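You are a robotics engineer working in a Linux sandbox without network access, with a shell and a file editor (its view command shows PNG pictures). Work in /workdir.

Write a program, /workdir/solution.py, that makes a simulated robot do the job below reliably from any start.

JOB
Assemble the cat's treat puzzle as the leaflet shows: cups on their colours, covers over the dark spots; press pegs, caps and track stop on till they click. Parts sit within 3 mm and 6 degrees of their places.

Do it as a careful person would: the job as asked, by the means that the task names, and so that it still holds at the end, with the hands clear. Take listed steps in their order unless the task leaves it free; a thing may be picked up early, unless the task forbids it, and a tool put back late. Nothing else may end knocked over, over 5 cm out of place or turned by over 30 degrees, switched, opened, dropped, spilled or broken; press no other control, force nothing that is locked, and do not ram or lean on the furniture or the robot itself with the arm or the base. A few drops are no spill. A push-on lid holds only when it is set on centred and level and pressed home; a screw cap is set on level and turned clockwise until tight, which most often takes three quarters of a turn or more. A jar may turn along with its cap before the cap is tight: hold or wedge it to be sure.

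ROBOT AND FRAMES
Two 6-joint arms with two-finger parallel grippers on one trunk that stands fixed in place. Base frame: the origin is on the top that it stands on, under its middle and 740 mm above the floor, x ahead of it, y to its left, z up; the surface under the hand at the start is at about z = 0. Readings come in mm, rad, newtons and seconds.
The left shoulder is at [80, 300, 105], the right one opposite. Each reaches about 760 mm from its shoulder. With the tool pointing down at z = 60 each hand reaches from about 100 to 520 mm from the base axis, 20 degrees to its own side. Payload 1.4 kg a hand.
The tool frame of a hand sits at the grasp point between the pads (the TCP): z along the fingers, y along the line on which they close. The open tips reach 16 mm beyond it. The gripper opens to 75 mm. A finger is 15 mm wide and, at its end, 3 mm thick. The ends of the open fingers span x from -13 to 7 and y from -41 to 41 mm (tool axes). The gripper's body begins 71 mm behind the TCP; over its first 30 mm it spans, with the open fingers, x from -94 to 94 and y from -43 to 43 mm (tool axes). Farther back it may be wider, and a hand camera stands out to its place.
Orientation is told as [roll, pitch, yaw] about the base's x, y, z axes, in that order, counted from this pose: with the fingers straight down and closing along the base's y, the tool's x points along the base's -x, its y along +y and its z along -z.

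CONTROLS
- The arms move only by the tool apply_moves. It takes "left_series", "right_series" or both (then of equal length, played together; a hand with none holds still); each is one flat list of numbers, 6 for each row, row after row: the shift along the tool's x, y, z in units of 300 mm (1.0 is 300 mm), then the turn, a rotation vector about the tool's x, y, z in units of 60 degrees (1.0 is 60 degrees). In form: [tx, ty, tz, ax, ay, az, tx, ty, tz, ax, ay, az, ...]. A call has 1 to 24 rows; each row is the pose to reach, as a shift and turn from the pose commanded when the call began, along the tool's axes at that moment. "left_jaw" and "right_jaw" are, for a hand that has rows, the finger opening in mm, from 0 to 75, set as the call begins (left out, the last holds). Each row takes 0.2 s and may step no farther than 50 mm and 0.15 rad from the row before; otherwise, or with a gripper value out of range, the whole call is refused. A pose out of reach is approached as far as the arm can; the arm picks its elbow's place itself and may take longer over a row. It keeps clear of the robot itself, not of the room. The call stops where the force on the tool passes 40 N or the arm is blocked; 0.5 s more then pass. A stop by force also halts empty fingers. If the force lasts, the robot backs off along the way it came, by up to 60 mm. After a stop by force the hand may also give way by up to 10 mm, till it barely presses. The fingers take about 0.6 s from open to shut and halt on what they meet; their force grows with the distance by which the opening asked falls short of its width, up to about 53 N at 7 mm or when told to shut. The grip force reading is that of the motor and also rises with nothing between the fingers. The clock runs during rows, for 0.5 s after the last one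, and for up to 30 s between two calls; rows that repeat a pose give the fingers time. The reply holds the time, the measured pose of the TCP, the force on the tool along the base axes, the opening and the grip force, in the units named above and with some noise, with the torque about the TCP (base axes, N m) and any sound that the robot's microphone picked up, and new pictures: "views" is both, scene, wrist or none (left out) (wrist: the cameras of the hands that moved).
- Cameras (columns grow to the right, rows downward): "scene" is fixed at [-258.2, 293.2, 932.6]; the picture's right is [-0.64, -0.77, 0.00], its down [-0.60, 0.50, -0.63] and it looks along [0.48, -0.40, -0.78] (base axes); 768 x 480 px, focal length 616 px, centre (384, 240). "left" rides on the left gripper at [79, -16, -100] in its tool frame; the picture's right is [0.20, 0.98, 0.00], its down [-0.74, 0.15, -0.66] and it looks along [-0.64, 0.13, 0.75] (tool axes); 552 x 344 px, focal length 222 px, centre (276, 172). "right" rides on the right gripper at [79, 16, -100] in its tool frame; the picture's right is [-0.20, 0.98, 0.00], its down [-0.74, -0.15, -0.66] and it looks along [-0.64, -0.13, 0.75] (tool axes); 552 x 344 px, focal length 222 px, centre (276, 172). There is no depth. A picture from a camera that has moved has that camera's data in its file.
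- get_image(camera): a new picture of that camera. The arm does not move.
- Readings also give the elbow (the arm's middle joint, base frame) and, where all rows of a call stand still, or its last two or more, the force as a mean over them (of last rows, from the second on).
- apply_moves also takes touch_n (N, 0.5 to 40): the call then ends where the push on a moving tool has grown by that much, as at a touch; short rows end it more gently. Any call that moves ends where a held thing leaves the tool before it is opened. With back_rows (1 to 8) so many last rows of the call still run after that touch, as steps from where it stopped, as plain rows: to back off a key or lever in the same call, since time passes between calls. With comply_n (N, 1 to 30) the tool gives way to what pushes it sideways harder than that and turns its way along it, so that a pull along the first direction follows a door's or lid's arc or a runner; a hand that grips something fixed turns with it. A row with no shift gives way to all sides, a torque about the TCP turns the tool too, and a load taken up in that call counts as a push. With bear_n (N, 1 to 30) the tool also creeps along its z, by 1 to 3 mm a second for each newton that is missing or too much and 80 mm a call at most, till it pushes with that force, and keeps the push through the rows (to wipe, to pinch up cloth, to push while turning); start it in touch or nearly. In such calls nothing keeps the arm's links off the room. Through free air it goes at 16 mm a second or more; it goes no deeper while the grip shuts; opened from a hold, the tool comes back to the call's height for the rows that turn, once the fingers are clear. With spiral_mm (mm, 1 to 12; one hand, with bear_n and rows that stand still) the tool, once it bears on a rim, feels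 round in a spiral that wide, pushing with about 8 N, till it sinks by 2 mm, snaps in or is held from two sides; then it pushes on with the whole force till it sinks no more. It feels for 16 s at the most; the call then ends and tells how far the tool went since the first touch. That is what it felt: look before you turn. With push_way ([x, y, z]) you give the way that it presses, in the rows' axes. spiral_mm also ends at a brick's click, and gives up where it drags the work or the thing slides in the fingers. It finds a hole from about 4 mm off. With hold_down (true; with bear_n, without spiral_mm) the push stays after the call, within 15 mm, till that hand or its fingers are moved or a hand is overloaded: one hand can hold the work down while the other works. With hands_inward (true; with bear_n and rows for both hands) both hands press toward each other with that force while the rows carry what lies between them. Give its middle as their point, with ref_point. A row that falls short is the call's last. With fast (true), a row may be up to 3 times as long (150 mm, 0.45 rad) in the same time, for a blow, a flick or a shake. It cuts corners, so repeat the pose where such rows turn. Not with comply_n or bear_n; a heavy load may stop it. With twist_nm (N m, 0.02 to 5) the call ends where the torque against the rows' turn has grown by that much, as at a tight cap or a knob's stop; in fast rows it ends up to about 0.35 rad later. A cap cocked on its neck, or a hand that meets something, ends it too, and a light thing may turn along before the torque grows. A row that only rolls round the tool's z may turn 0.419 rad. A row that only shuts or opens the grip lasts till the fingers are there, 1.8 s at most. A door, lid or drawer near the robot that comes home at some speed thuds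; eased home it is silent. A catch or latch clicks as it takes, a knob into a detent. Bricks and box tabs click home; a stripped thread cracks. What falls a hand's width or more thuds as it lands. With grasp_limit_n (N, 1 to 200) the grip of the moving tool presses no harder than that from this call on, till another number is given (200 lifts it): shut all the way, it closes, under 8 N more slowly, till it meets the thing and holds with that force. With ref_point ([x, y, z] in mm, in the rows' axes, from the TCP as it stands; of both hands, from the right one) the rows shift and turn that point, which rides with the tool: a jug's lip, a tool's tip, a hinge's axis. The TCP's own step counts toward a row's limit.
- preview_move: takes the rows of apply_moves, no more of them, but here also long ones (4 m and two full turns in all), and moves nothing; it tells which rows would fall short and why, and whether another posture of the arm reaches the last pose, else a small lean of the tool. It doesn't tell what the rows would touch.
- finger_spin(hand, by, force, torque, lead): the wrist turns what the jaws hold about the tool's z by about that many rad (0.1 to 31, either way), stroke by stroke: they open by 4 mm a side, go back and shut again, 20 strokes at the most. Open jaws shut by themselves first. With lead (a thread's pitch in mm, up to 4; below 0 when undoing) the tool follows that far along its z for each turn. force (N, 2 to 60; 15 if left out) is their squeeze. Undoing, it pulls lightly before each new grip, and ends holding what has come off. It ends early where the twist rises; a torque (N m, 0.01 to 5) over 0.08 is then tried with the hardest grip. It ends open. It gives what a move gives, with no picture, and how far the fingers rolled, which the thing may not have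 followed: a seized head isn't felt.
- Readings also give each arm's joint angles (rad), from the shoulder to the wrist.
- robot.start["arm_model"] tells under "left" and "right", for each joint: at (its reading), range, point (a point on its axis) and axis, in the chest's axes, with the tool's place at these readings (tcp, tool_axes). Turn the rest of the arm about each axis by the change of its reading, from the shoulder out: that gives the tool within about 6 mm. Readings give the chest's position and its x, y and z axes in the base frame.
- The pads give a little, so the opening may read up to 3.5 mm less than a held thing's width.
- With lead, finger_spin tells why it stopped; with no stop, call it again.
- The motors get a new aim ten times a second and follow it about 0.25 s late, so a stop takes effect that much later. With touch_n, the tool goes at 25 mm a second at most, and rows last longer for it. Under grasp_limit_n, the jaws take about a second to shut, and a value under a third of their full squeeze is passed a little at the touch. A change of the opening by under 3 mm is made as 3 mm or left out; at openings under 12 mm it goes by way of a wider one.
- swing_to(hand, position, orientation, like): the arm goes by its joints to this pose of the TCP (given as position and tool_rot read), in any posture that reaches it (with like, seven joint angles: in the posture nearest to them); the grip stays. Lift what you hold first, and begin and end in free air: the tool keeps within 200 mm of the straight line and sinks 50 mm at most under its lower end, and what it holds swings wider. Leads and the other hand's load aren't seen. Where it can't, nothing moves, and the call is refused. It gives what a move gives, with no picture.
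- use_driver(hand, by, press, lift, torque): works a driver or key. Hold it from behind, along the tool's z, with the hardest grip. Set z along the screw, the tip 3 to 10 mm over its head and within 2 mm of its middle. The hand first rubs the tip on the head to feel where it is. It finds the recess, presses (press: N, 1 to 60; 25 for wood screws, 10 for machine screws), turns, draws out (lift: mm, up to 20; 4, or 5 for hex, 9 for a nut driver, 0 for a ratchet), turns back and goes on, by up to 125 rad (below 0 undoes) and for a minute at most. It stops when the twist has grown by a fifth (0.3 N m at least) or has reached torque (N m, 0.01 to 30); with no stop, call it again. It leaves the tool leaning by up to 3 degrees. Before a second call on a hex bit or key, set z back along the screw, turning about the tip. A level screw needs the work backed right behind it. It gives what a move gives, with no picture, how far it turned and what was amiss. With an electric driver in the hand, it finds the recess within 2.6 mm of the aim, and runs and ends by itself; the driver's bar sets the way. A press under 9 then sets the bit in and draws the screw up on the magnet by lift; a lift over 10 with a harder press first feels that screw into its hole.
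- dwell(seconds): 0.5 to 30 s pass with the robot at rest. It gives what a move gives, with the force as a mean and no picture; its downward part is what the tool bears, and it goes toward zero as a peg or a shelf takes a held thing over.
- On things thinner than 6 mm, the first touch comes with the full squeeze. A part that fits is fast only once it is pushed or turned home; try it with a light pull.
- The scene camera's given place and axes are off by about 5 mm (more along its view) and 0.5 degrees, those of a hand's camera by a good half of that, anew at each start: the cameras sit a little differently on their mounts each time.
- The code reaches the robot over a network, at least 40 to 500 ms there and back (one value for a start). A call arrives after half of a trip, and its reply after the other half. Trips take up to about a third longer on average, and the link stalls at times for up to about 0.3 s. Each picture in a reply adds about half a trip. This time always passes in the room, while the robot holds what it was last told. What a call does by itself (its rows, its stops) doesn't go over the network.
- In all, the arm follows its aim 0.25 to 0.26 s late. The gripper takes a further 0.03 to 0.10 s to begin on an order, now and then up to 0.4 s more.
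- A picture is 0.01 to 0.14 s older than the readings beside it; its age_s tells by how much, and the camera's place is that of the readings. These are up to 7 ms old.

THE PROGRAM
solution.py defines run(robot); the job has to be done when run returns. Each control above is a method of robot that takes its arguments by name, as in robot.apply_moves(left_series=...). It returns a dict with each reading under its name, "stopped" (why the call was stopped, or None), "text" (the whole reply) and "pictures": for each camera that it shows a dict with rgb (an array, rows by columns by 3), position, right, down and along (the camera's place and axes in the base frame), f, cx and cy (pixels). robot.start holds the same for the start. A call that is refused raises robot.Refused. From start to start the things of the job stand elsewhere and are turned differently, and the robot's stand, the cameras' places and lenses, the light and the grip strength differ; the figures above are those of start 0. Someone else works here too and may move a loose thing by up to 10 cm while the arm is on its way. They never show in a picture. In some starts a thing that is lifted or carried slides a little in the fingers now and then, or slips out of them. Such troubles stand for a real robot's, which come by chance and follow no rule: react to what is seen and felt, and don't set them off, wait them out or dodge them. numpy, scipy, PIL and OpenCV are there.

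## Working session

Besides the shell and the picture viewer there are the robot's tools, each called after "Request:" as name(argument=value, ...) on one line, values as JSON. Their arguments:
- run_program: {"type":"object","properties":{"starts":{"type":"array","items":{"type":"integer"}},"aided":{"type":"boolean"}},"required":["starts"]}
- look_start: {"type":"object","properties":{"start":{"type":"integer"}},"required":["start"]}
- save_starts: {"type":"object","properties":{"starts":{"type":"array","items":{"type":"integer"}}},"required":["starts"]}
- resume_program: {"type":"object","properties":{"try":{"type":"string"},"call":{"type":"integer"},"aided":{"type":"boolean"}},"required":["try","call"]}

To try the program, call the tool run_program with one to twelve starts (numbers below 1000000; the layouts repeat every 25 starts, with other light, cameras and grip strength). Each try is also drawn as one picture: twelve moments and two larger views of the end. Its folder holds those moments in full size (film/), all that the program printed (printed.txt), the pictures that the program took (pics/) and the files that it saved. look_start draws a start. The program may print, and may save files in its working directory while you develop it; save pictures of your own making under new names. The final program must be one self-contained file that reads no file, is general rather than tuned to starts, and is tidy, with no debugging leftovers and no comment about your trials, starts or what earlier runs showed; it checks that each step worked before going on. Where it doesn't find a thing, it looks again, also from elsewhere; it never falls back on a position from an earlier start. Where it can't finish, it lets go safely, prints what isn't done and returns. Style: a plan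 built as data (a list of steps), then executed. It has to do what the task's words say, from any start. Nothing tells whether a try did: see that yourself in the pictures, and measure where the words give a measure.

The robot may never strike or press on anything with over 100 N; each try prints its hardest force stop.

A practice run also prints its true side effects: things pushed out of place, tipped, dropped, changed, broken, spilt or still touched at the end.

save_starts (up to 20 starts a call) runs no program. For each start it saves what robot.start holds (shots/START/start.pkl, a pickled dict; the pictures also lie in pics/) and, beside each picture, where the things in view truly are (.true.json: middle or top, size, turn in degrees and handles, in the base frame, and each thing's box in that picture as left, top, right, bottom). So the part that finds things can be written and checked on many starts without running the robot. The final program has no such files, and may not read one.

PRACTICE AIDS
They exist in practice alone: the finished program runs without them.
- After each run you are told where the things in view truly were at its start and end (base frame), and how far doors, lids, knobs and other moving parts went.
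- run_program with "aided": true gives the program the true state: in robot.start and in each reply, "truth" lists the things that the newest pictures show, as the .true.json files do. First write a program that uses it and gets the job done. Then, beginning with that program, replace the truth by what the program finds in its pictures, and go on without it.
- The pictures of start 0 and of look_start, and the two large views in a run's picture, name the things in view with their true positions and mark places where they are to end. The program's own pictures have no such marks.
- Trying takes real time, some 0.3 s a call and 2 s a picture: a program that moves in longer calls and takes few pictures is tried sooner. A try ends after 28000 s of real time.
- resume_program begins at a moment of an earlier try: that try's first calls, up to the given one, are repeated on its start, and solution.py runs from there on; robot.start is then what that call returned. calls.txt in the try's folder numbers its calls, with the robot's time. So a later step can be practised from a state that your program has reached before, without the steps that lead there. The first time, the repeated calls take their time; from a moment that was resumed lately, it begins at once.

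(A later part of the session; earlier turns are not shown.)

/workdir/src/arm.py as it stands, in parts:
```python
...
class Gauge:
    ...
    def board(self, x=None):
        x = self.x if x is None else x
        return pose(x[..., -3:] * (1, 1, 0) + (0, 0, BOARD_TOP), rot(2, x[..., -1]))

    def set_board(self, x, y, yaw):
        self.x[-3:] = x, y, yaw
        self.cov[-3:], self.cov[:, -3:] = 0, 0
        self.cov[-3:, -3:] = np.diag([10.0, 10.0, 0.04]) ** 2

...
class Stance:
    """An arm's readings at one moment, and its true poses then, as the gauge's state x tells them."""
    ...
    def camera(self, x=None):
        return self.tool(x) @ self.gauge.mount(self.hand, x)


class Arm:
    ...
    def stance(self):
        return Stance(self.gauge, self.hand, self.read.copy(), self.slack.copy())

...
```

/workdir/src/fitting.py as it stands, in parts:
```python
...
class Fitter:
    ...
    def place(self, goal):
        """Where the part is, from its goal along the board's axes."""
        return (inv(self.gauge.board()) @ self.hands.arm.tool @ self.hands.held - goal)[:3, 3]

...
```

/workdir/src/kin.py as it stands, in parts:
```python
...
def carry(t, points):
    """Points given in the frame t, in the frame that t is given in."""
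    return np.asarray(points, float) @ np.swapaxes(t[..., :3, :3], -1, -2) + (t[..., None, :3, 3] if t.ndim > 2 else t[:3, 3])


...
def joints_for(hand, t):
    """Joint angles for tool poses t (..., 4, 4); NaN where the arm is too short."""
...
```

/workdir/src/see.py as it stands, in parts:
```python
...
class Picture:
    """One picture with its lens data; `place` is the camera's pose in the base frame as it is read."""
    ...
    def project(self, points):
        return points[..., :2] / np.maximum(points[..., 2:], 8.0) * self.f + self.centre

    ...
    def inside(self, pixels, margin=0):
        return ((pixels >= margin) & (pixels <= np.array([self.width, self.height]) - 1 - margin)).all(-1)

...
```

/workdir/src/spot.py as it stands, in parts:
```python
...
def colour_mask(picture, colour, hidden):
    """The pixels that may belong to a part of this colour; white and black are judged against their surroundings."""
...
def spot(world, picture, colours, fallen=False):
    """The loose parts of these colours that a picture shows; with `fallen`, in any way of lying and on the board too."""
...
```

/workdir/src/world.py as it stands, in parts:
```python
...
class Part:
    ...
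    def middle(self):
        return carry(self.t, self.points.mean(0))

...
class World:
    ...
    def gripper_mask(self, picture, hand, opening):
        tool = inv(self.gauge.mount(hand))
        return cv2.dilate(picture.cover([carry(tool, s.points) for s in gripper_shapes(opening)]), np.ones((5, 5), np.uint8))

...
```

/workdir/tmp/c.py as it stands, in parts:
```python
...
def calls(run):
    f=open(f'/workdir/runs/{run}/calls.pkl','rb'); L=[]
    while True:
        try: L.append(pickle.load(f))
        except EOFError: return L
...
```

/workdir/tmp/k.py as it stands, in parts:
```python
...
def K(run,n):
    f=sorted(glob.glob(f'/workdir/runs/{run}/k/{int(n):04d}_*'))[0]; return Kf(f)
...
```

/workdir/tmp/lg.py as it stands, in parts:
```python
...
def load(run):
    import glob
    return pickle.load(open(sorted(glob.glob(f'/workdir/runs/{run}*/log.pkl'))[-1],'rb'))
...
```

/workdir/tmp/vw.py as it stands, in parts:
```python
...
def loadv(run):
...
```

```bash
cd /workdir
cat tmp/sub.py tmp/v.py tmp/k.py tmp/c.py; ls runs | tail -8; sed -n 1,400p runs/019_start1/dbg.txt | grep -n "search\|TROUBLE\|=====" | head -60
```

```text
def sub(f,*pairs):
    f='/workdir/src/'+f; s=open(f).read()
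    for a,b in pairs:
        assert s.count(a)==1,(f,s.count(a),a); s=s.replace(a,b)
    open(f,'w').write(s)
def cut(f,a,b,new):
    f='/workdir/src/'+f; s=open(f).read(); i=s.index(a); j=s.index(b,i) if b else len(s)
    open(f,'w').write(s[:i]+new+s[j:])
"v.py RUN cols halfsize zoom n1 n2 ... : raw crops round the part (k/*.pkl); prefix o = overlay"
import sys,glob,pickle; sys.path.insert(0,'/workdir/src')
from vw import *
def kept(run,n):
    f=sorted(glob.glob(f'/workdir/runs/{run}/k/{int(n):04d}_*'))[0]; return f,pickle.load(open(f,'rb'))
def centre(d):
    p=Part(d['kind'],d['colour']); t=d.get('t',d['guess'] if 'doubt' in d else inv(d['camera'])@d['guess']); c=carry(t,p.points.mean(0)); return c[:2]/c[2]*d['f']+d['centre']
if __name__=='__main__':
    run,cols,h,z=sys.argv[1],int(sys.argv[2]),int(sys.argv[3]),float(sys.argv[4]); ims=[]; gam=float(os.environ.get('G',1))
    for a in sys.argv[5:]:
        if '_' in a: run=a; continue
        f,d=kept(run,a.lstrip('o')); px=centre(d); im=d['rgb']; s=1
        if a[0]=='o': im=cv2.imread(f.replace('/k/','/o/').replace('.pkl','.jpg'))[::-1,::-1,::-1]; s=2
        M=np.array([[s/z,0,(px[0]-h)*s],[0,s/z,(px[1]-h)*s]]); n=int(2*h*z)
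        im=(cv2.warpAffine(im.copy(),M,(n,n),flags=cv2.WARP_INVERSE_MAP|cv2.INTER_CUBIC)[::-1,::-1]/255.).astype(np.float32)**gam; im=im.copy()
        cv2.putText(im,run[-2:]+' '+f.split('/')[-1][:-4],(2,12),0,.4,(1,1,0)); ims.append(im)
    tile(ims,cols)
import sys,glob,pickle; sys.path.insert(0,'/workdir/src')
from vw import *
np.set_printoptions(precision=1,suppress=True,linewidth=200)
def K(run,n):
    f=sorted(glob.glob(f'/workdir/runs/{run}/k/{int(n):04d}_*'))[0]; return Kf(f)
def Kf(f):
    d=pickle.load(open(f,'rb')); p=Picture.__new__(Picture); p.rgb=d['rgb']; revive(p); p.f=d['f']; p.centre=d['centre']; p.height,p.width=p.rgb.shape[:2]
    p.gripper=np.unpackbits(d['gripper']).reshape(p.height,p.width); p.hidden=p.gripper; d['file']=f; return p,d
def generic(S): return [Shape(s.points,None,solid=s.solid,weight=s.weight) for s in S]
"c.py RUN a b : calls"
import sys,pickle,numpy as np
np.set_printoptions(precision=1,suppress=True,linewidth=220)
def calls(run):
    f=open(f'/workdir/runs/{run}/calls.pkl','rb'); L=[]
    while True:
        try: L.append(pickle.load(f))
        except EOFError: return L
if __name__=='__main__':
    for c in calls(sys.argv[1]):
        if int(sys.argv[2])<=c['n']<=int(sys.argv[3]):
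            a=c['args']; h='left' if 'left_series' in a or a.get('hand')=='left' else 'right'; o=c['o']
            print(c['n'],c['name'][:5],h[0],len(a.get(h+'_series',[]))//6,{k:(round(v,1) if isinstance(v,float) else v) for k,v in a.items() if 'series' not in k and k not in('like','position','orientation','hand')},'t%.1f'%o['clock'],np.array(o[h+'_position']),np.degrees(o[h+'_tool_rot']).round(),'F',np.array(o[h+'_ft_force']),o[h+'_opening'],o[h+'_grip_force'],(o['stopped'] or '')[:90])
016_start5
016_start6
016_start7
017_start1
017_start4
018_start4
019_start1
019_start7
15:35 ===== slider
46:59 ===== track stop
83:122 TROUBLE the part did not click
84:123 ===== track stop
135:189 TROUBLE the part found no way in
136:190 ===== track stop
151:206 TROUBLE the part did not click
152:207 ===== track stop
171:227 TROUBLE the part did not click
172:228 ===== track stop
218:292 TROUBLE the part did not click
219:295 ===== cover
233:311 ===== cap
252:333 TROUBLE the part did not click
253:334 ===== cap
267:346 TROUBLE the part did not click
268:347 ===== cap
282:359 TROUBLE the part did not click
283:360 ===== cap
297:376 TROUBLE the part did not click
298:377 ===== cap
312:391 TROUBLE the part did not click
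313:394 ===== peg
320:403 TROUBLE the part slipped out
321:405 ===== peg
322:405 search orange []
323:407 search orange []
324:408 search orange []
325:408 search orange []
326:408 search orange []
327:409 search orange [(array([259., 153.,  48.]), np.float64(0.0))]
328:409 search orange [(array([259., 153.,  48.]), np.float64(0.0))]
329:409 search orange [(array([259., 153.,  48.]), np.float64(0.0))]
330:410 search orange [(array([259., 153.,  48.]), np.float64(0.0))]
331:411 search orange [(array([257., 150.,  49.]), np.float64(0.3)), (array([261.,  91.,  39.]), np.float64(0.26)), (array([309.,  14.,  48.]), np.float64(0.13))]
332:412 search orange [(array([257., 150.,  49.]), np.float64(0.3)), (array([261.,  91.,  39.]), np.float64(0.26)), (array([309.,  14.,  48.]), np.float64(0.13))]
333:414 search orange [(array([257., 150.,  49.]), np.float64(0.3)), (array([261.,  91.,  39.]), np.float64(0.26)), (array([309.,  14.,  48.]), np.float64(0.13))]
334:416 search orange [(array([257., 150.,  49.]), np.float64(0.3)), (array([261.,  91.,  39.]), np.float64(0.26)), (array([309.,  14.,  48.]), np.float64(0.13))]
335:417 search orange [(array([257., 150.,  49.]), np.float64(0.3)), (array([261.,  91.,  39.]), np.float64(0.26)), (array([309.,  14.,  48.]), np.float64(0.13))]
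336:419 search orange [(array([257., 150.,  49.]), np.float64(0.3)), (array([261.,  91.,  39.]), np.float64(0.26)), (array([309.,  14.,  48.]), np.float64(0.13))]
337:420 search orange [(array([257., 150.,  49.]), np.float64(0.3)), (array([261.,  91.,  39.]), np.float64(0.26)), (array([ 242., -712.,    9.]), np.float64(0.16))]
338:422 search orange [(array([257., 150.,  49.]), np.float64(0.3)), (array([261.,  91.,  39.]), np.float64(0.26)), (array([ 242., -712.,    9.]), np.float64(0.16))]
339:423 search orange [(array([257., 150.,  49.]), np.float64(0.3)), (array([261.,  91.,  39.]), np.float64(0.26)), (array([ 242., -712.,    9.]), np.float64(0.16))]
340:425 search orange [(array([257., 150.,  49.]), np.float64(0.3)), (array([261.,  91.,  39.]), np.float64(0.26)), (array([ 242., -712.,    9.]), np.float64(0.16))]
341:427 search orange [(array([257., 150.,  49.]), np.float64(0.3)), (array([261.,  91.,  39.]), np.float64(0.26)), (array([ 242., -712.,    9.]), np.float64(0.16))]
342:428 search orange [(array([257., 150.,  49.]), np.float64(0.3)), (array([261.,  91.,  39.]), np.float64(0.26)), (array([ 242., -712.,    9.]), np.float64(0.16))]
343:429 search orange [(array([257., 150.,  49.]), np.float64(0.3)), (array([261.,  91.,  39.]), np.float64(0.26)), (array([ 242., -712.,    9.]), np.float64(0.16))]
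344:430 search orange [(array([257., 150.,  49.]), np.float64(0.3)), (array([261.,  91.,  39.]), np.float64(0.26)), (array([ 242., -712.,    9.]), np.float64(0.16))]
345:431 search orange [(array([261.,  89.,  39.]), np.float64(0.52)), (array([257., 150.,  49.]), np.float64(0.3)), (array([ 242., -712.,    9.]), np.float64(0.16))]
346:431 TROUBLE the part is out of reach
347:433 ===== peg
371:463 ===== peg
```

```bash
cd /workdir; ls runs/019_start1 | head -20; sed -n '12,14p;313,321p' runs/019_start1/dbg.txt | cut -c1-600; cd tmp; python - <<'E'
from c import *
L=calls('019_start1')
for c in L:
    if c['n'] in (394,398,400,401,402,403,404,405,407,408,409,410,411,412) :
        T=c['o'].get('truth') or []
        print(c['n'],[(t['name'][-8:],np.array(t['centre']).round().tolist(),t['tilt']) for t in T if 'peg' in t['name']])
E
python c.py 019_start1 396 405
```

```text
calls.pkl
calls.txt
dbg.txt
film
film.png
k
o
pics
printed.txt
solution.py
25 left cal 631 741
35 leaflet [ 547.  -118.9] 0.7
35 stock red(304,478)3.0 yel(495,469)1.4 gre(245,363)3.6 blu(72,104)0.8 tea(160,112)3.5 tea(345,-320)2.0 tea(439,-450)2.0 pur(213,251)8.8 pur(556,209)3.5 ora(483,-13)7.4 ora(188,-29)6.1 ora(207,-278)3.0 ora(287,-263)3.0 ora(378,-413)3.0 ora(149,-400)2.0 ora(466,-345)1.0 bla(449,-235)1.8 whi(399,434)3.7 whi(607,296)3.0 23 views clock 129 cpu 36
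394 ===== peg
394 take left cost 25.6 lean -45 [187.8 -29.5   8.8] 1
395 part ['43/49', '26/46'] [ 2.2 -0.1  0.1] axis -168 ('true', array([ 2.4, -2.6,  1. ]), -168.0, 94)
397 table at 1.1
401 grasp [ 0.  -1.3 -1.1] opening 14.8
402 held 8/14 [-0.4  0.  -0.1] [ 0.   0.1 -0. ] | 6/25 [ 2.8 -0.   1.1] [ 0.  -6.9  0.2] 
403    !! stopped in row 23 (left hand): the held thing left the tool; the commanded pose is now the measured one left joints allow a turn about the tool's z of: [3.316, -0.873] / heard: thud / stops so far: 2, the hardest at 43 N / stopped in row 23 (left hand): the held thing left the tool; the commanded pose i
403 TROUBLE the part slipped out
405 ===== peg
394 [('ange peg', [188.0, -27.0, 8.0], 94), ('ange peg', [206.0, -276.0, 8.0], 94), ('ange peg', [466.0, -343.0, 8.0], 94)]
398 [('ange peg', [188.0, -27.0, 8.0], 94), ('ange peg', [206.0, -276.0, 8.0], 94), ('ange peg', [466.0, -343.0, 8.0], 94)]
400 [('ange peg', [188.0, -27.0, 8.0], 94), ('ange peg', [206.0, -276.0, 8.0], 94), ('ange peg', [466.0, -343.0, 8.0], 94)]
401 [('ange peg', [188.0, -28.0, 8.0], 95), ('ange peg', [206.0, -276.0, 8.0], 94), ('ange peg', [466.0, -343.0, 8.0], 94)]
402 [('ange peg', [188.0, -30.0, 48.0], 95), ('ange peg', [206.0, -276.0, 8.0], 94), ('ange peg', [466.0, -343.0, 8.0], 94)]
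403 [('ange peg', [390.0, 477.0, 21.0], 48), ('ange peg', [206.0, -276.0, 8.0], 94), ('ange peg', [466.0, -343.0, 8.0], 94)]
404 [('ange peg', [387.0, 503.0, 8.0], 94), ('ange peg', [206.0, -276.0, 8.0], 94), ('ange peg', [466.0, -343.0, 8.0], 94)]
405 [('ange peg', [387.0, 503.0, 8.0], 94), ('ange peg', [206.0, -276.0, 8.0], 94), ('ange peg', [466.0, -343.0, 8.0], 94)]
407 [('ange peg', [387.0, 503.0, 8.0], 94), ('ange peg', [206.0, -276.0, 8.0], 94), ('ange peg', [466.0, -343.0, 8.0], 94)]
408 [('ange peg', [387.0, 503.0, 8.0], 94), ('ange peg', [206.0, -276.0, 8.0], 94), ('ange peg', [466.0, -343.0, 8.0], 94)]
409 [('ange peg', [387.0, 503.0, 8.0], 94), ('ange peg', [206.0, -276.0, 8.0], 94), ('ange peg', [466.0, -343.0, 8.0], 94)]
410 [('ange peg', [387.0, 503.0, 8.0], 94), ('ange peg', [206.0, -276.0, 8.0], 94), ('ange peg', [466.0, -343.0, 8.0], 94)]
411 [('ange peg', [387.0, 503.0, 8.0], 94), ('ange peg', [206.0, -276.0, 8.0], 94), ('ange peg', [466.0, -343.0, 8.0], 94)]
412 [('ange peg', [387.0, 503.0, 8.0], 94), ('ange peg', [206.0, -276.0, 8.0], 94), ('ange peg', [466.0, -343.0, 8.0], 94)]
396 apply l 4 {} t708.5 [153.7 -56.2  28.5] [ -9. -43.  18.] F [0.4 0.3 0.9] 31.8 0.0 
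397 apply l 4 {} t710.0 [153.9 -56.8  24.5] [ -9. -43.  18.] F [-2.3 -1.   5.9] 31.6 0.1 
398 apply l 1 {} t710.8 [151.3 -52.3  25.3] [ -8. -43.  17.] F [ 0.4 -3.   0. ] 31.8 0.0 
399 apply l 2 {} t711.9 [153.  -55.1  25.3] [ -8. -43.  18.] F [-1.3 -3.2  0.5] 31.8 0.1 
400 apply l 2 {} t712.9 [151.1 -55.4  25.6] [ -8. -43.  17.] F [-0.6 -1.1 -0.3] 31.8 0.0 
401 apply l 3 {'grasp_limit_n': 200, 'left_jaw': 0.0} t714.1 [150.9 -55.4  25.4] [ -8. -43.  17.] F [0.1 1.1 0. ] 14.8 58.6 
402 apply l 5 {'views': 'wrist'} t715.7 [153.8 -55.   65.8] [ -8. -43.  17.] F [-0.4  0.3 -2. ] 14.8 59.2 
403 apply l 24 {} t721.3 [365.1 320.  117.7] [-8. 45. 98.] F [ 0.9 -0.3  1. ] 0.0 45.0 stopped in row 23 (left hand): the held thing left the tool; the commanded pose is now the
404 apply l 2 {'left_jaw': 25.0} t722.5 [365.1 319.7 117.7] [-8. 45. 98.] F [-0.4  0.3 -0.1] 25.0 0.0 
405 apply l 2 {'views': 'wrist'} t723.5 [364.9 319.8 122. ] [-8. 46. 98.] F [ 0.1 -0.5 -0.9] 25.0 0.1 
```

```bash
cd /workdir; ls runs/019_start1/pics | sed -n '1,3p;$p'; ls runs/019_start1/pics | wc -l; cat tmp/vw.py; python - <<'E'
import json,glob,numpy as np,cv2
out=[]
for f in sorted(glob.glob('/workdir/runs/019_start1/pics/*.json')):
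    if 'true' in f: continue
    n=int(f.split('/')[-1].split('_')[0])
    d=json.load(open(f))
    if 'position' not in d: print(d.keys()); break
    p=np.array([387,503,8])-d['position']; z=p@d['along']; u=p@d['right']/z*222+276; v=p@d['down']/z*222+172
    if z>0 and 0<u<552 and 0<v<344 and 'scene' not in f: out.append((n,round(u),round(v),round(np.linalg.norm(p))))
print(out[-25:])
E
```

```text
000_left.json
000_left.png
000_right.json
807_left.png
512
import sys; sys.path.insert(0,'/workdir/exp')
from ex2 import *
from survey import *
import glob
def revive(p):
    p.rgb=p.rgb.astype(np.float32)/255; p.soft=cv2.GaussianBlur(p.rgb,(0,0),.6); p.hsv=hsv_of(p.soft); return p
def loadv(run):
    d=sorted(glob.glob(f'/workdir/runs/{run}'))[-1]; V=pickle.load(open(d+'/views.pkl','rb')); L=pickle.load(open(d+'/log.pkl','rb'))
    W=World(type('R',(),dict(start=L['start']))()); W.gauge=V['gauge']
    if len(W.gauge.x)==63:
        W=World(W.robot); W.gauge.x=pickle.load(open('/workdir/tmp/x%s.pkl'%d[-1],'rb')); W.gauge.x[18:24]=0; W.gauge.x[54:60]=0; W.gauge.cov*=1e-3
        for p in V['views']: p.stance.gauge=W.gauge
    T={}
    for o in [L['start']]+[e['o'] for e in L['log']]:
        for t in o.get('truth') or []: T[(t['name'],tuple(t['centre'][:2]))]=t
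    return W,[revive(p) for p in V['views']],list(T.values()),L
def tile(ims,cols,sc=1):
    h,w=ims[0].shape[:2]; out=np.zeros((h*((len(ims)+cols-1)//cols),w*cols,3),np.uint8)
    for k,i in enumerate(ims): out[k//cols*h:k//cols*h+h,k%cols*w:k%cols*w+w]=i if i.dtype==np.uint8 else (np.clip(i,0,1)*255).astype(np.uint8)
    Image.fromarray(cv2.resize(out,None,fx=sc,fy=sc,interpolation=cv2.INTER_AREA if sc<1 else cv2.INTER_CUBIC)).save('/workdir/tmp/a.png')
[(710, 264, 171, 243), (713, 265, 167, 242), (718, 281, 316, 556), (721, 280, 149, 328), (722, 277, 44, 235), (724, 274, 72, 269), (725, 186, 114, 346), (727, 350, 87, 333), (728, 156, 285, 404), (735, 409, 278, 367), (754, 437, 331, 359), (756, 332, 283, 516), (757, 270, 286, 478), (760, 527, 49, 261), (762, 522, 51, 266), (767, 167, 73, 330), (770, 317, 246, 433), (784, 145, 340, 575), (786, 496, 188, 729), (795, 262, 229, 522), (797, 248, 251, 521), (799, 242, 55, 300), (800, 321, 166, 304), (801, 415, 267, 377), (802, 219, 249, 524)]
```

```bash
cd /workdir; cat runs/019_start1/pics/722_left.json | cut -c1-400; python - <<'E'
import cv2,numpy as np,glob
ims=[]
for n,u,v in [(710,264,171),(722,277,44),(724,274,72),(725,186,114)]:
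    f=glob.glob('/workdir/runs/019_start1/pics/%d_*.png'%n)[0]; im=cv2.imread(f); cv2.circle(im,(u,v),25,(255,0,255),1); ims.append(im[::-1,::-1])
cv2.imwrite('/workdir/tmp/a.png',np.vstack([np.hstack(ims[:2]),np.hstack(ims[2:])]))
E
```

```text
{"position": [257.5, 518.8, 203.3], "right": [-0.0337, -0.9981, 0.0531], "down": [-0.9975, 0.0303, -0.0641], "along": [0.0624, -0.0552, -0.9965], "f": 221.6, "cx": 276.0, "cy": 172.0, "age_s": 0.051}
```

View /workdir/tmp/a.png

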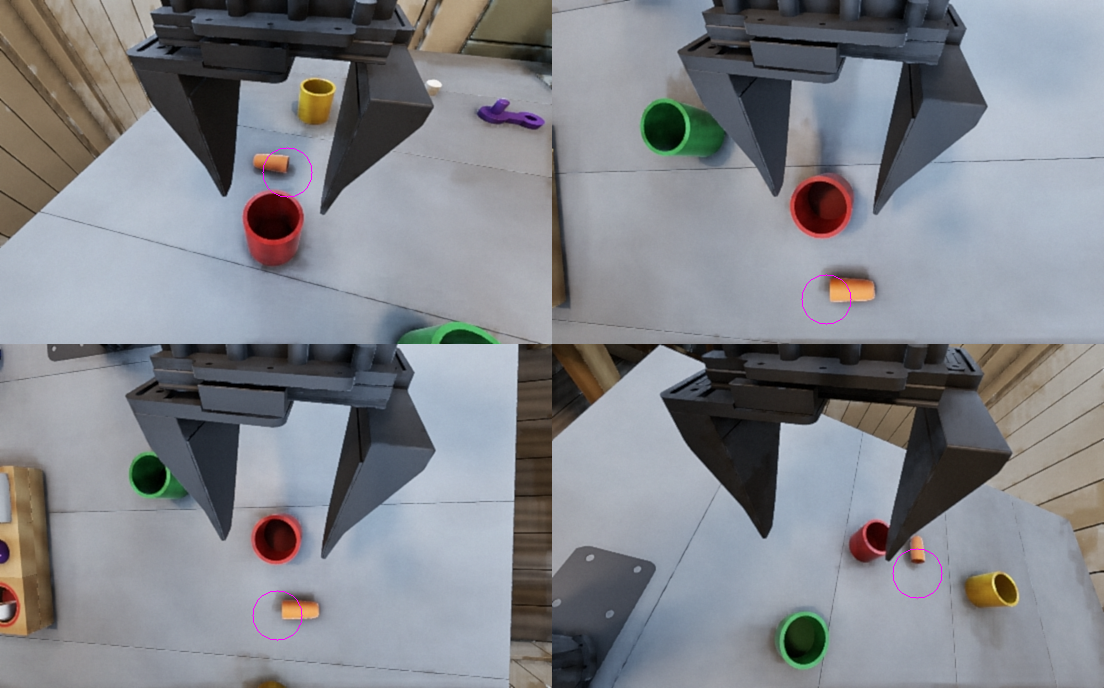

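```bash
cd /workdir/tmp; cat > s1.py <<'E'
from k import *; import json
st=pickle.load(open('/workdir/shots/1/start.pkl','rb'))
W=World(type('R',(),dict(start=st))())
_,d=K('019_start1',402); B=d['board']; W.gauge.set_board(B[0,3],B[1,3],np.arctan2(B[1,0],B[0,0]))
for n in (710,722,724):
    j=json.load(open(f'/workdir/runs/019_start1/pics/{n}_left.json')); j['rgb']=cv2.imread(f'/workdir/runs/019_start1/pics/{n}_left.png')[...,::-1]
    p=Picture(j); tool=p.place@inv(W.gauge.mounts['left']); p.stance=Stance(W.gauge,'left',joints_for('left',tool),np.zeros(6))
    p.gripper=W.gripper_mask(p,'left',75); p.hidden=p.gripper
    m=colour_mask(p,'orange',p.hidden); print(n,m.sum(),[(q.middle(),q.worth) for q in spot(W,p,['orange'],True)])
    c={710:(281,181),722:(252,53),724:(252,78)}[n]; print(p.hsv[c[1]-8:c[1]+9:2,c[0]].round(2).T.tolist())
E
python s1.py
```

```text
710 358 [(array([400.2, 527. ,   9. ]), np.float64(0.6965973534971645))]
[[9.739999771118164, 16.1200008392334, 18.389999389648438, 20.940000534057617, 23.520000457763672, 25.959999084472656, 26.950000762939453, 25.34000015258789, 7.900000095367432], [0.4000000059604645, 0.6299999952316284, 0.6700000166893005, 0.6600000262260437, 0.6200000047683716, 0.5899999737739563, 0.5600000023841858, 0.44999998807907104, 0.14000000059604645], [0.28999999165534973, 0.47999998927116394, 0.6100000143051147, 0.6899999976158142, 0.7599999904632568, 0.8199999928474426, 0.8399999737739563, 0.8399999737739563, 0.699999988079071]]
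722 450 [(array([375. , 525. ,  16.8]), np.float64(0.15051020408163265))]
[[30.940000534057617, 31.510000228881836, 31.170000076293945, 30.420000076293945, 30.079999923706055, 28.850000381469727, 26.75, 23.549999237060547, 20.610000610351562], [0.550000011920929, 0.5699999928474426, 0.550000011920929, 0.550000011920929, 0.5600000023841858, 0.6000000238418579, 0.6499999761581421, 0.7099999785423279, 0.75], [0.8999999761581421, 0.9300000071525574, 0.9300000071525574, 0.9200000166893005, 0.9100000262260437, 0.8799999952316284, 0.8399999737739563, 0.7599999904632568, 0.6800000071525574]]
724 515 [(array([379.5, 526.5,  14.2]), np.float64(0.01694915254237289))]
[[28.219999313354492, 31.579999923706055, 31.68000030517578, 31.170000076293945, 30.360000610351562, 28.209999084472656, 24.350000381469727, 20.389999389648438, 16.780000686645508], [0.4300000071525574, 0.5699999928474426, 0.5699999928474426, 0.5699999928474426, 0.5799999833106995, 0.6200000047683716, 0.6800000071525574, 0.7300000190734863, 0.6000000238418579], [0.8700000047683716, 0.9100000262260437, 0.9300000071525574, 0.9200000166893005, 0.8999999761581421, 0.8600000143051147, 0.7699999809265137, 0.6600000262260437, 0.5099999904632568]]
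```

```bash
cd /workdir/tmp; cat > s2.py <<'E'
from k import *
from spot import *
D={c:[] for c in ('orange','wood','yellow','red')}
for s in range(8):
    W,V,T,L=loadv(f'016_start{s}')
    for p in V:
        cam=p.stance.camera()
        for t in T:
            c=[c for c in D if c in t['name']]
            if not c or c[0]=='wood': continue
            q=carry(inv(cam),t['centre'])
            if q[2]<50 or np.linalg.norm(q)>400: continue
            px=p.project(q); r=int(4*222/q[2])
            if p.inside(px,8) and not p.at(p.hidden,px):
                x,y=px.round().astype(int); h=p.hsv[y-r:y+r+1,x-r:x+r+1].reshape(-1,3); h=h[h[:,1]>.3]; D[c[0]]+=[np.c_[h,np.full(len(h),s)]]
        pts=np.array([(u,v,0) for u in range(-170,171,10) for v in (-22,22)]+[(u,v,0) for u in range(60,100,5) for v in range(-90,-20,5)],float)
        q=carry(inv(cam)@W.gauge.board(),pts); px=p.project(q); ok=(q[:,2]>50)&p.inside(px,3)&(p.at(p.hidden,px)==0)&(np.linalg.norm(q,axis=1)<400)
        h=p.at(p.hsv,px[ok]); D['wood']+=[np.c_[h,np.full(len(h),s)]]
for c in D:
    h=np.concatenate(D[c]); h[:,0]=(h[:,0]+180)%360-180; print(c)
    for a in np.arange(.2,1,.1):
        k=(h[:,2]>=a)&(h[:,2]<a+.1)
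        if k.sum()>20: print('  v %.1f n%5d hue'%(a,k.sum()),np.percentile(h[k,0],[5,25,50,75,95]),'sat',np.percentile(h[k,1]*100,[5,25,50,75,95]))
E
python s2.py
```

```text
orange
  v 0.3 n   50 hue [13.8 16.6 18.1 20.5 21.4] sat [53.3 83.6 87.9 89.8 91.2]
  v 0.4 n  131 hue [17.2 17.9 19.3 20.8 22.5] sat [73.9 79.1 84.4 88.6 90.5]
  v 0.5 n  409 hue [18.3 19.7 20.8 21.4 22.6] sat [73.2 79.  83.8 87.4 89.3]
  v 0.6 n 1139 hue [19.2 20.8 22.1 23.7 25.7] sat [68.2 75.1 79.6 84.1 87.5]
  v 0.7 n 2126 hue [20.4 23.2 24.8 26.6 28.6] sat [65.8 71.3 75.5 81.2 85.5]
  v 0.8 n 1179 hue [22.3 25.4 27.1 28.5 30.9] sat [60.1 66.1 71.2 76.8 84.3]
  v 0.9 n  607 hue [23.2 25.  26.5 27.6 30.7] sat [57.8 65.3 70.2 76.1 82.2]
wood
  v 0.3 n   32 hue [26.9 27.9 28.5 29.  29.9] sat [46.9 51.6 55.5 56.6 59.8]
  v 0.4 n  227 hue [26.6 27.6 28.3 29.4 31.3] sat [41.5 48.2 52.9 57.4 62.1]
  v 0.5 n  941 hue [27.5 29.3 30.7 32.7 34.7] sat [36.6 42.8 47.7 52.7 59.3]
  v 0.6 n 3877 hue [28.9 31.6 33.2 34.9 36.4] sat [34.5 40.5 44.6 48.7 54.1]
  v 0.7 n 4959 hue [30.4 32.8 33.9 35.1 36.5] sat [32.9 37.7 41.6 45.9 51.4]
  v 0.8 n 2106 hue [28.9 30.7 33.3 35.1 36.4] sat [30.4 35.9 40.8 45.2 50. ]
  v 0.9 n  769 hue [29.  29.6 31.  31.7 32.7] sat [31.4 34.9 39.5 43.3 47.9]
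yellow
  v 0.2 n   95 hue [28.  30.6 33.8 35.2 39.4] sat [53.2 56.1 92.3 94.5 99.3]
  v 0.3 n  388 hue [33.1 34.6 35.6 36.6 40. ] sat [81.4 86.6 89.8 92.  94.6]
  v 0.4 n  459 hue [34.3 35.  35.3 36.6 44.4] sat [65.7 68.3 70.6 81.2 86.4]
  v 0.5 n   36 hue [41.8 42.8 44.2 45.4 46.2] sat [55.  61.6 69.5 74.6 79.5]
  v 0.6 n   37 hue [43.  44.4 46.3 47.4 48.3] sat [44.3 52.4 64.  69.8 77.3]
  v 0.7 n   54 hue [44.1 47.  48.1 49.3 51. ] sat [43.5 48.4 51.9 56.  64.2]
  v 0.8 n   31 hue [45.8 47.6 49.  50.3 52.2] sat [38.5 45.  49.3 50.3 55.8]
red
  v 0.2 n  342 hue [-0.6  2.   3.3  4.3  6.5] sat [76.4 82.7 88.5 92.  95.2]
  v 0.3 n  183 hue [-1.7  0.3  2.3  2.9  3.5] sat [73.6 77.6 87.5 89.8 93.2]
  v 0.4 n   35 hue [-9.3 -2.5 -0.3  0.5  6. ] sat [44.9 71.  77.8 86.7 88.8]
  v 0.6 n   21 hue [-10.9  -2.3  -1.7  -0.5   1.3] sat [45.6 62.1 63.2 66.2 72.5]
  v 0.7 n   30 hue [-8.1 -2.4 -1.9  0.3  1.5] sat [46.8 57.1 60.8 64.2 67. ]
```

View /workdir/runs/019_start7/film.png

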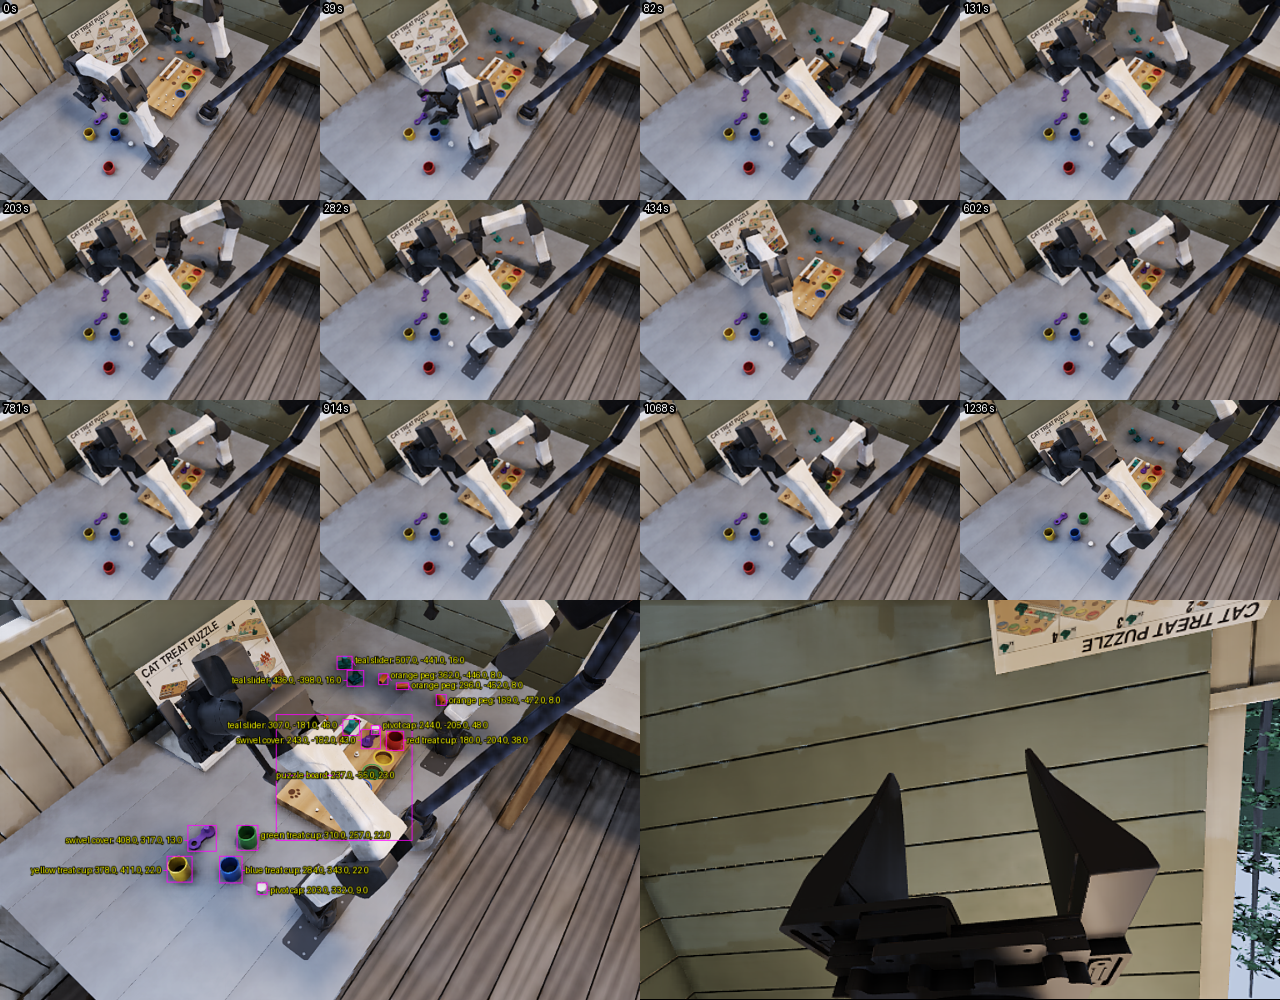

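```bash
cd /workdir; ls runs/019_start7/film; python -c "
import json;d=json.load(open('shots/7/pics/000_scene.true.json'));print(type(d),len(d));print(json.dumps(d)[:900])"; grep -rl "to end\|place" shots/7 start0 --include=*.json | head
```

```text
00_0s.png
01_39s.png
02_82s.png
03_131s.png
04_203s.png
05_282s.png
06_434s.png
07_602s.png
08_781s.png
09_914s.png
10_1068s.png
11_1236s.png
<class 'dict'> 2
{"time_s": 0.0, "things": [{"name": "puzzle board", "centre": [237.0, -55.0, 23.0], "size": [360.0, 200.0, 47.0], "yaw": 93.0, "tilt": 0, "foot_top_z": [0.0, 47.0], "box": [351, 137, 494, 288]}, {"name": "red treat cup", "centre": [199.0, 471.0, 22.0], "size": [44.0, 44.0, 44.0], "yaw": 47.0, "tilt": 0, "foot_top_z": [0.0, 44.0], "box": [247, 387, 277, 420]}, {"name": "yellow treat cup", "centre": [378.0, 411.0, 22.0], "size": [44.0, 44.0, 44.0], "yaw": 178.0, "tilt": 0, "foot_top_z": [0.0, 44.0], "box": [200, 307, 230, 338]}, {"name": "green treat cup", "centre": [310.0, 257.0, 22.0], "size": [44.0, 44.0, 44.0], "yaw": -122.0, "tilt": 0, "foot_top_z": [0.0, 44.0], "box": [284, 270, 309, 300]}, {"name": "blue treat cup", "centre": [284.0, 343.0, 22.0], "size": [44.0, 44.0, 44.0], "yaw": -37.0, "tilt": 0, "foot_top_z": [0.0, 44.0], "box": [263, 307, 290, 339]}, {"name": "teal slider", "ce
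```

```bash
cd /workdir/tmp; ls -t *.py | head -12; cat t5.py; cat hole.py
```

```text
s2.py
s1.py
hole.py
shp2.py
shp.py
lag2.py
lag.py
k.py
c.py
v.py
t5.py
sub.py
from vw import *
O={**pickle.load(open('sight0.pkl','rb')),**pickle.load(open('sight4.pkl','rb'))}
for s in map(int,sys.argv[1:]):
    W,V,T,L=loadv('016_start%d'%s); W.leaflet=[O[s][2]]
    S=[p for v in V for p in spot(W,v,KIND_OF)]; print(s,end=' ')
    for col,n in (('red',1),('yellow',1),('green',1),('blue',1),('teal',3),('purple',2),('orange',7),('black',1),('white',2)):
        ps=tally(S,col,W.parts); W.parts+=ps[:n]; out=[]
        for p in ps[:n+1]:
            e=min([np.linalg.norm((np.array(t['centre'])-carry(p.t,(23*(p.kind=='cover'),0,p.length/2)))[:2]) for t in T if p.kind in t['name']]+[999])
            out.append('%.1f%s'%(p.worth,'(%.0f)'%e if e<20 else '?'))
        print(col[0],' '.join(out[:n]),'|',' '.join(out[n:]),end=' ')
    print()
from k import *
def face(p,t,z):
    g=np.linspace(-13,13,66); P=np.stack(np.meshgrid(g,g,[z]),-1).reshape(-1,3); px=p.project(carry(t,P)).reshape(66,66,2)
    return p.sample(px)
def ratio(p,t,z):
    a=np.arange(16)*np.pi/8; ring=lambda r:np.median(p.sample(p.project(carry(t,np.stack([np.outer(r,np.cos(a)),np.outer(r,np.sin(a)),np.full((len(r),16),z)],-1)))).sum(-1))
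    return ring(np.array([1.,2.,2.8])),ring(np.array([6.3,7.]))
if __name__=='__main__':
    ims=[]
    def add(p,t,tag):
        for z,s in ((0,-1),(42,1)):
            c=carry(t,(0,0,z)); cos=-s*unit(c)@t[:3,2]
            if cos>.25:
                a,b=ratio(p,t,z); im=face(p,t,z); im=cv2.resize(np.clip(im/b*3*.45,0,1),(110,110)).copy()
                cv2.putText(im,'%s %.2f'%(tag,a/b),(1,10),0,.35,(1,1,0)); cv2.putText(im,'c%.2f d%.0f %.2f'%(cos,np.linalg.norm(c),b/3),(1,106),0,.35,(1,1,0)); ims.append(im)
    for run,ns in (('019_start1',(61,76,91)),('019_start7',(61,73,87))):
        for n in ns: p,d=K(run,n); add(p,d['t'],run[-1]+':%d'%n)
    for s in range(8):
        W,V,T,L=loadv('016_start%d'%s); S=[(p,q) for p in V for q in spot(W,p,['black'])]
        best=tally([q for p,q in S],'black',[])[0]
        for p,q in S:
            if np.linalg.norm(q.middle()-best.middle())<15 and q.worth>.3: add(p,inv(p.stance.camera())@q.t,'s%d'%s)
    tile(ims,12)
```

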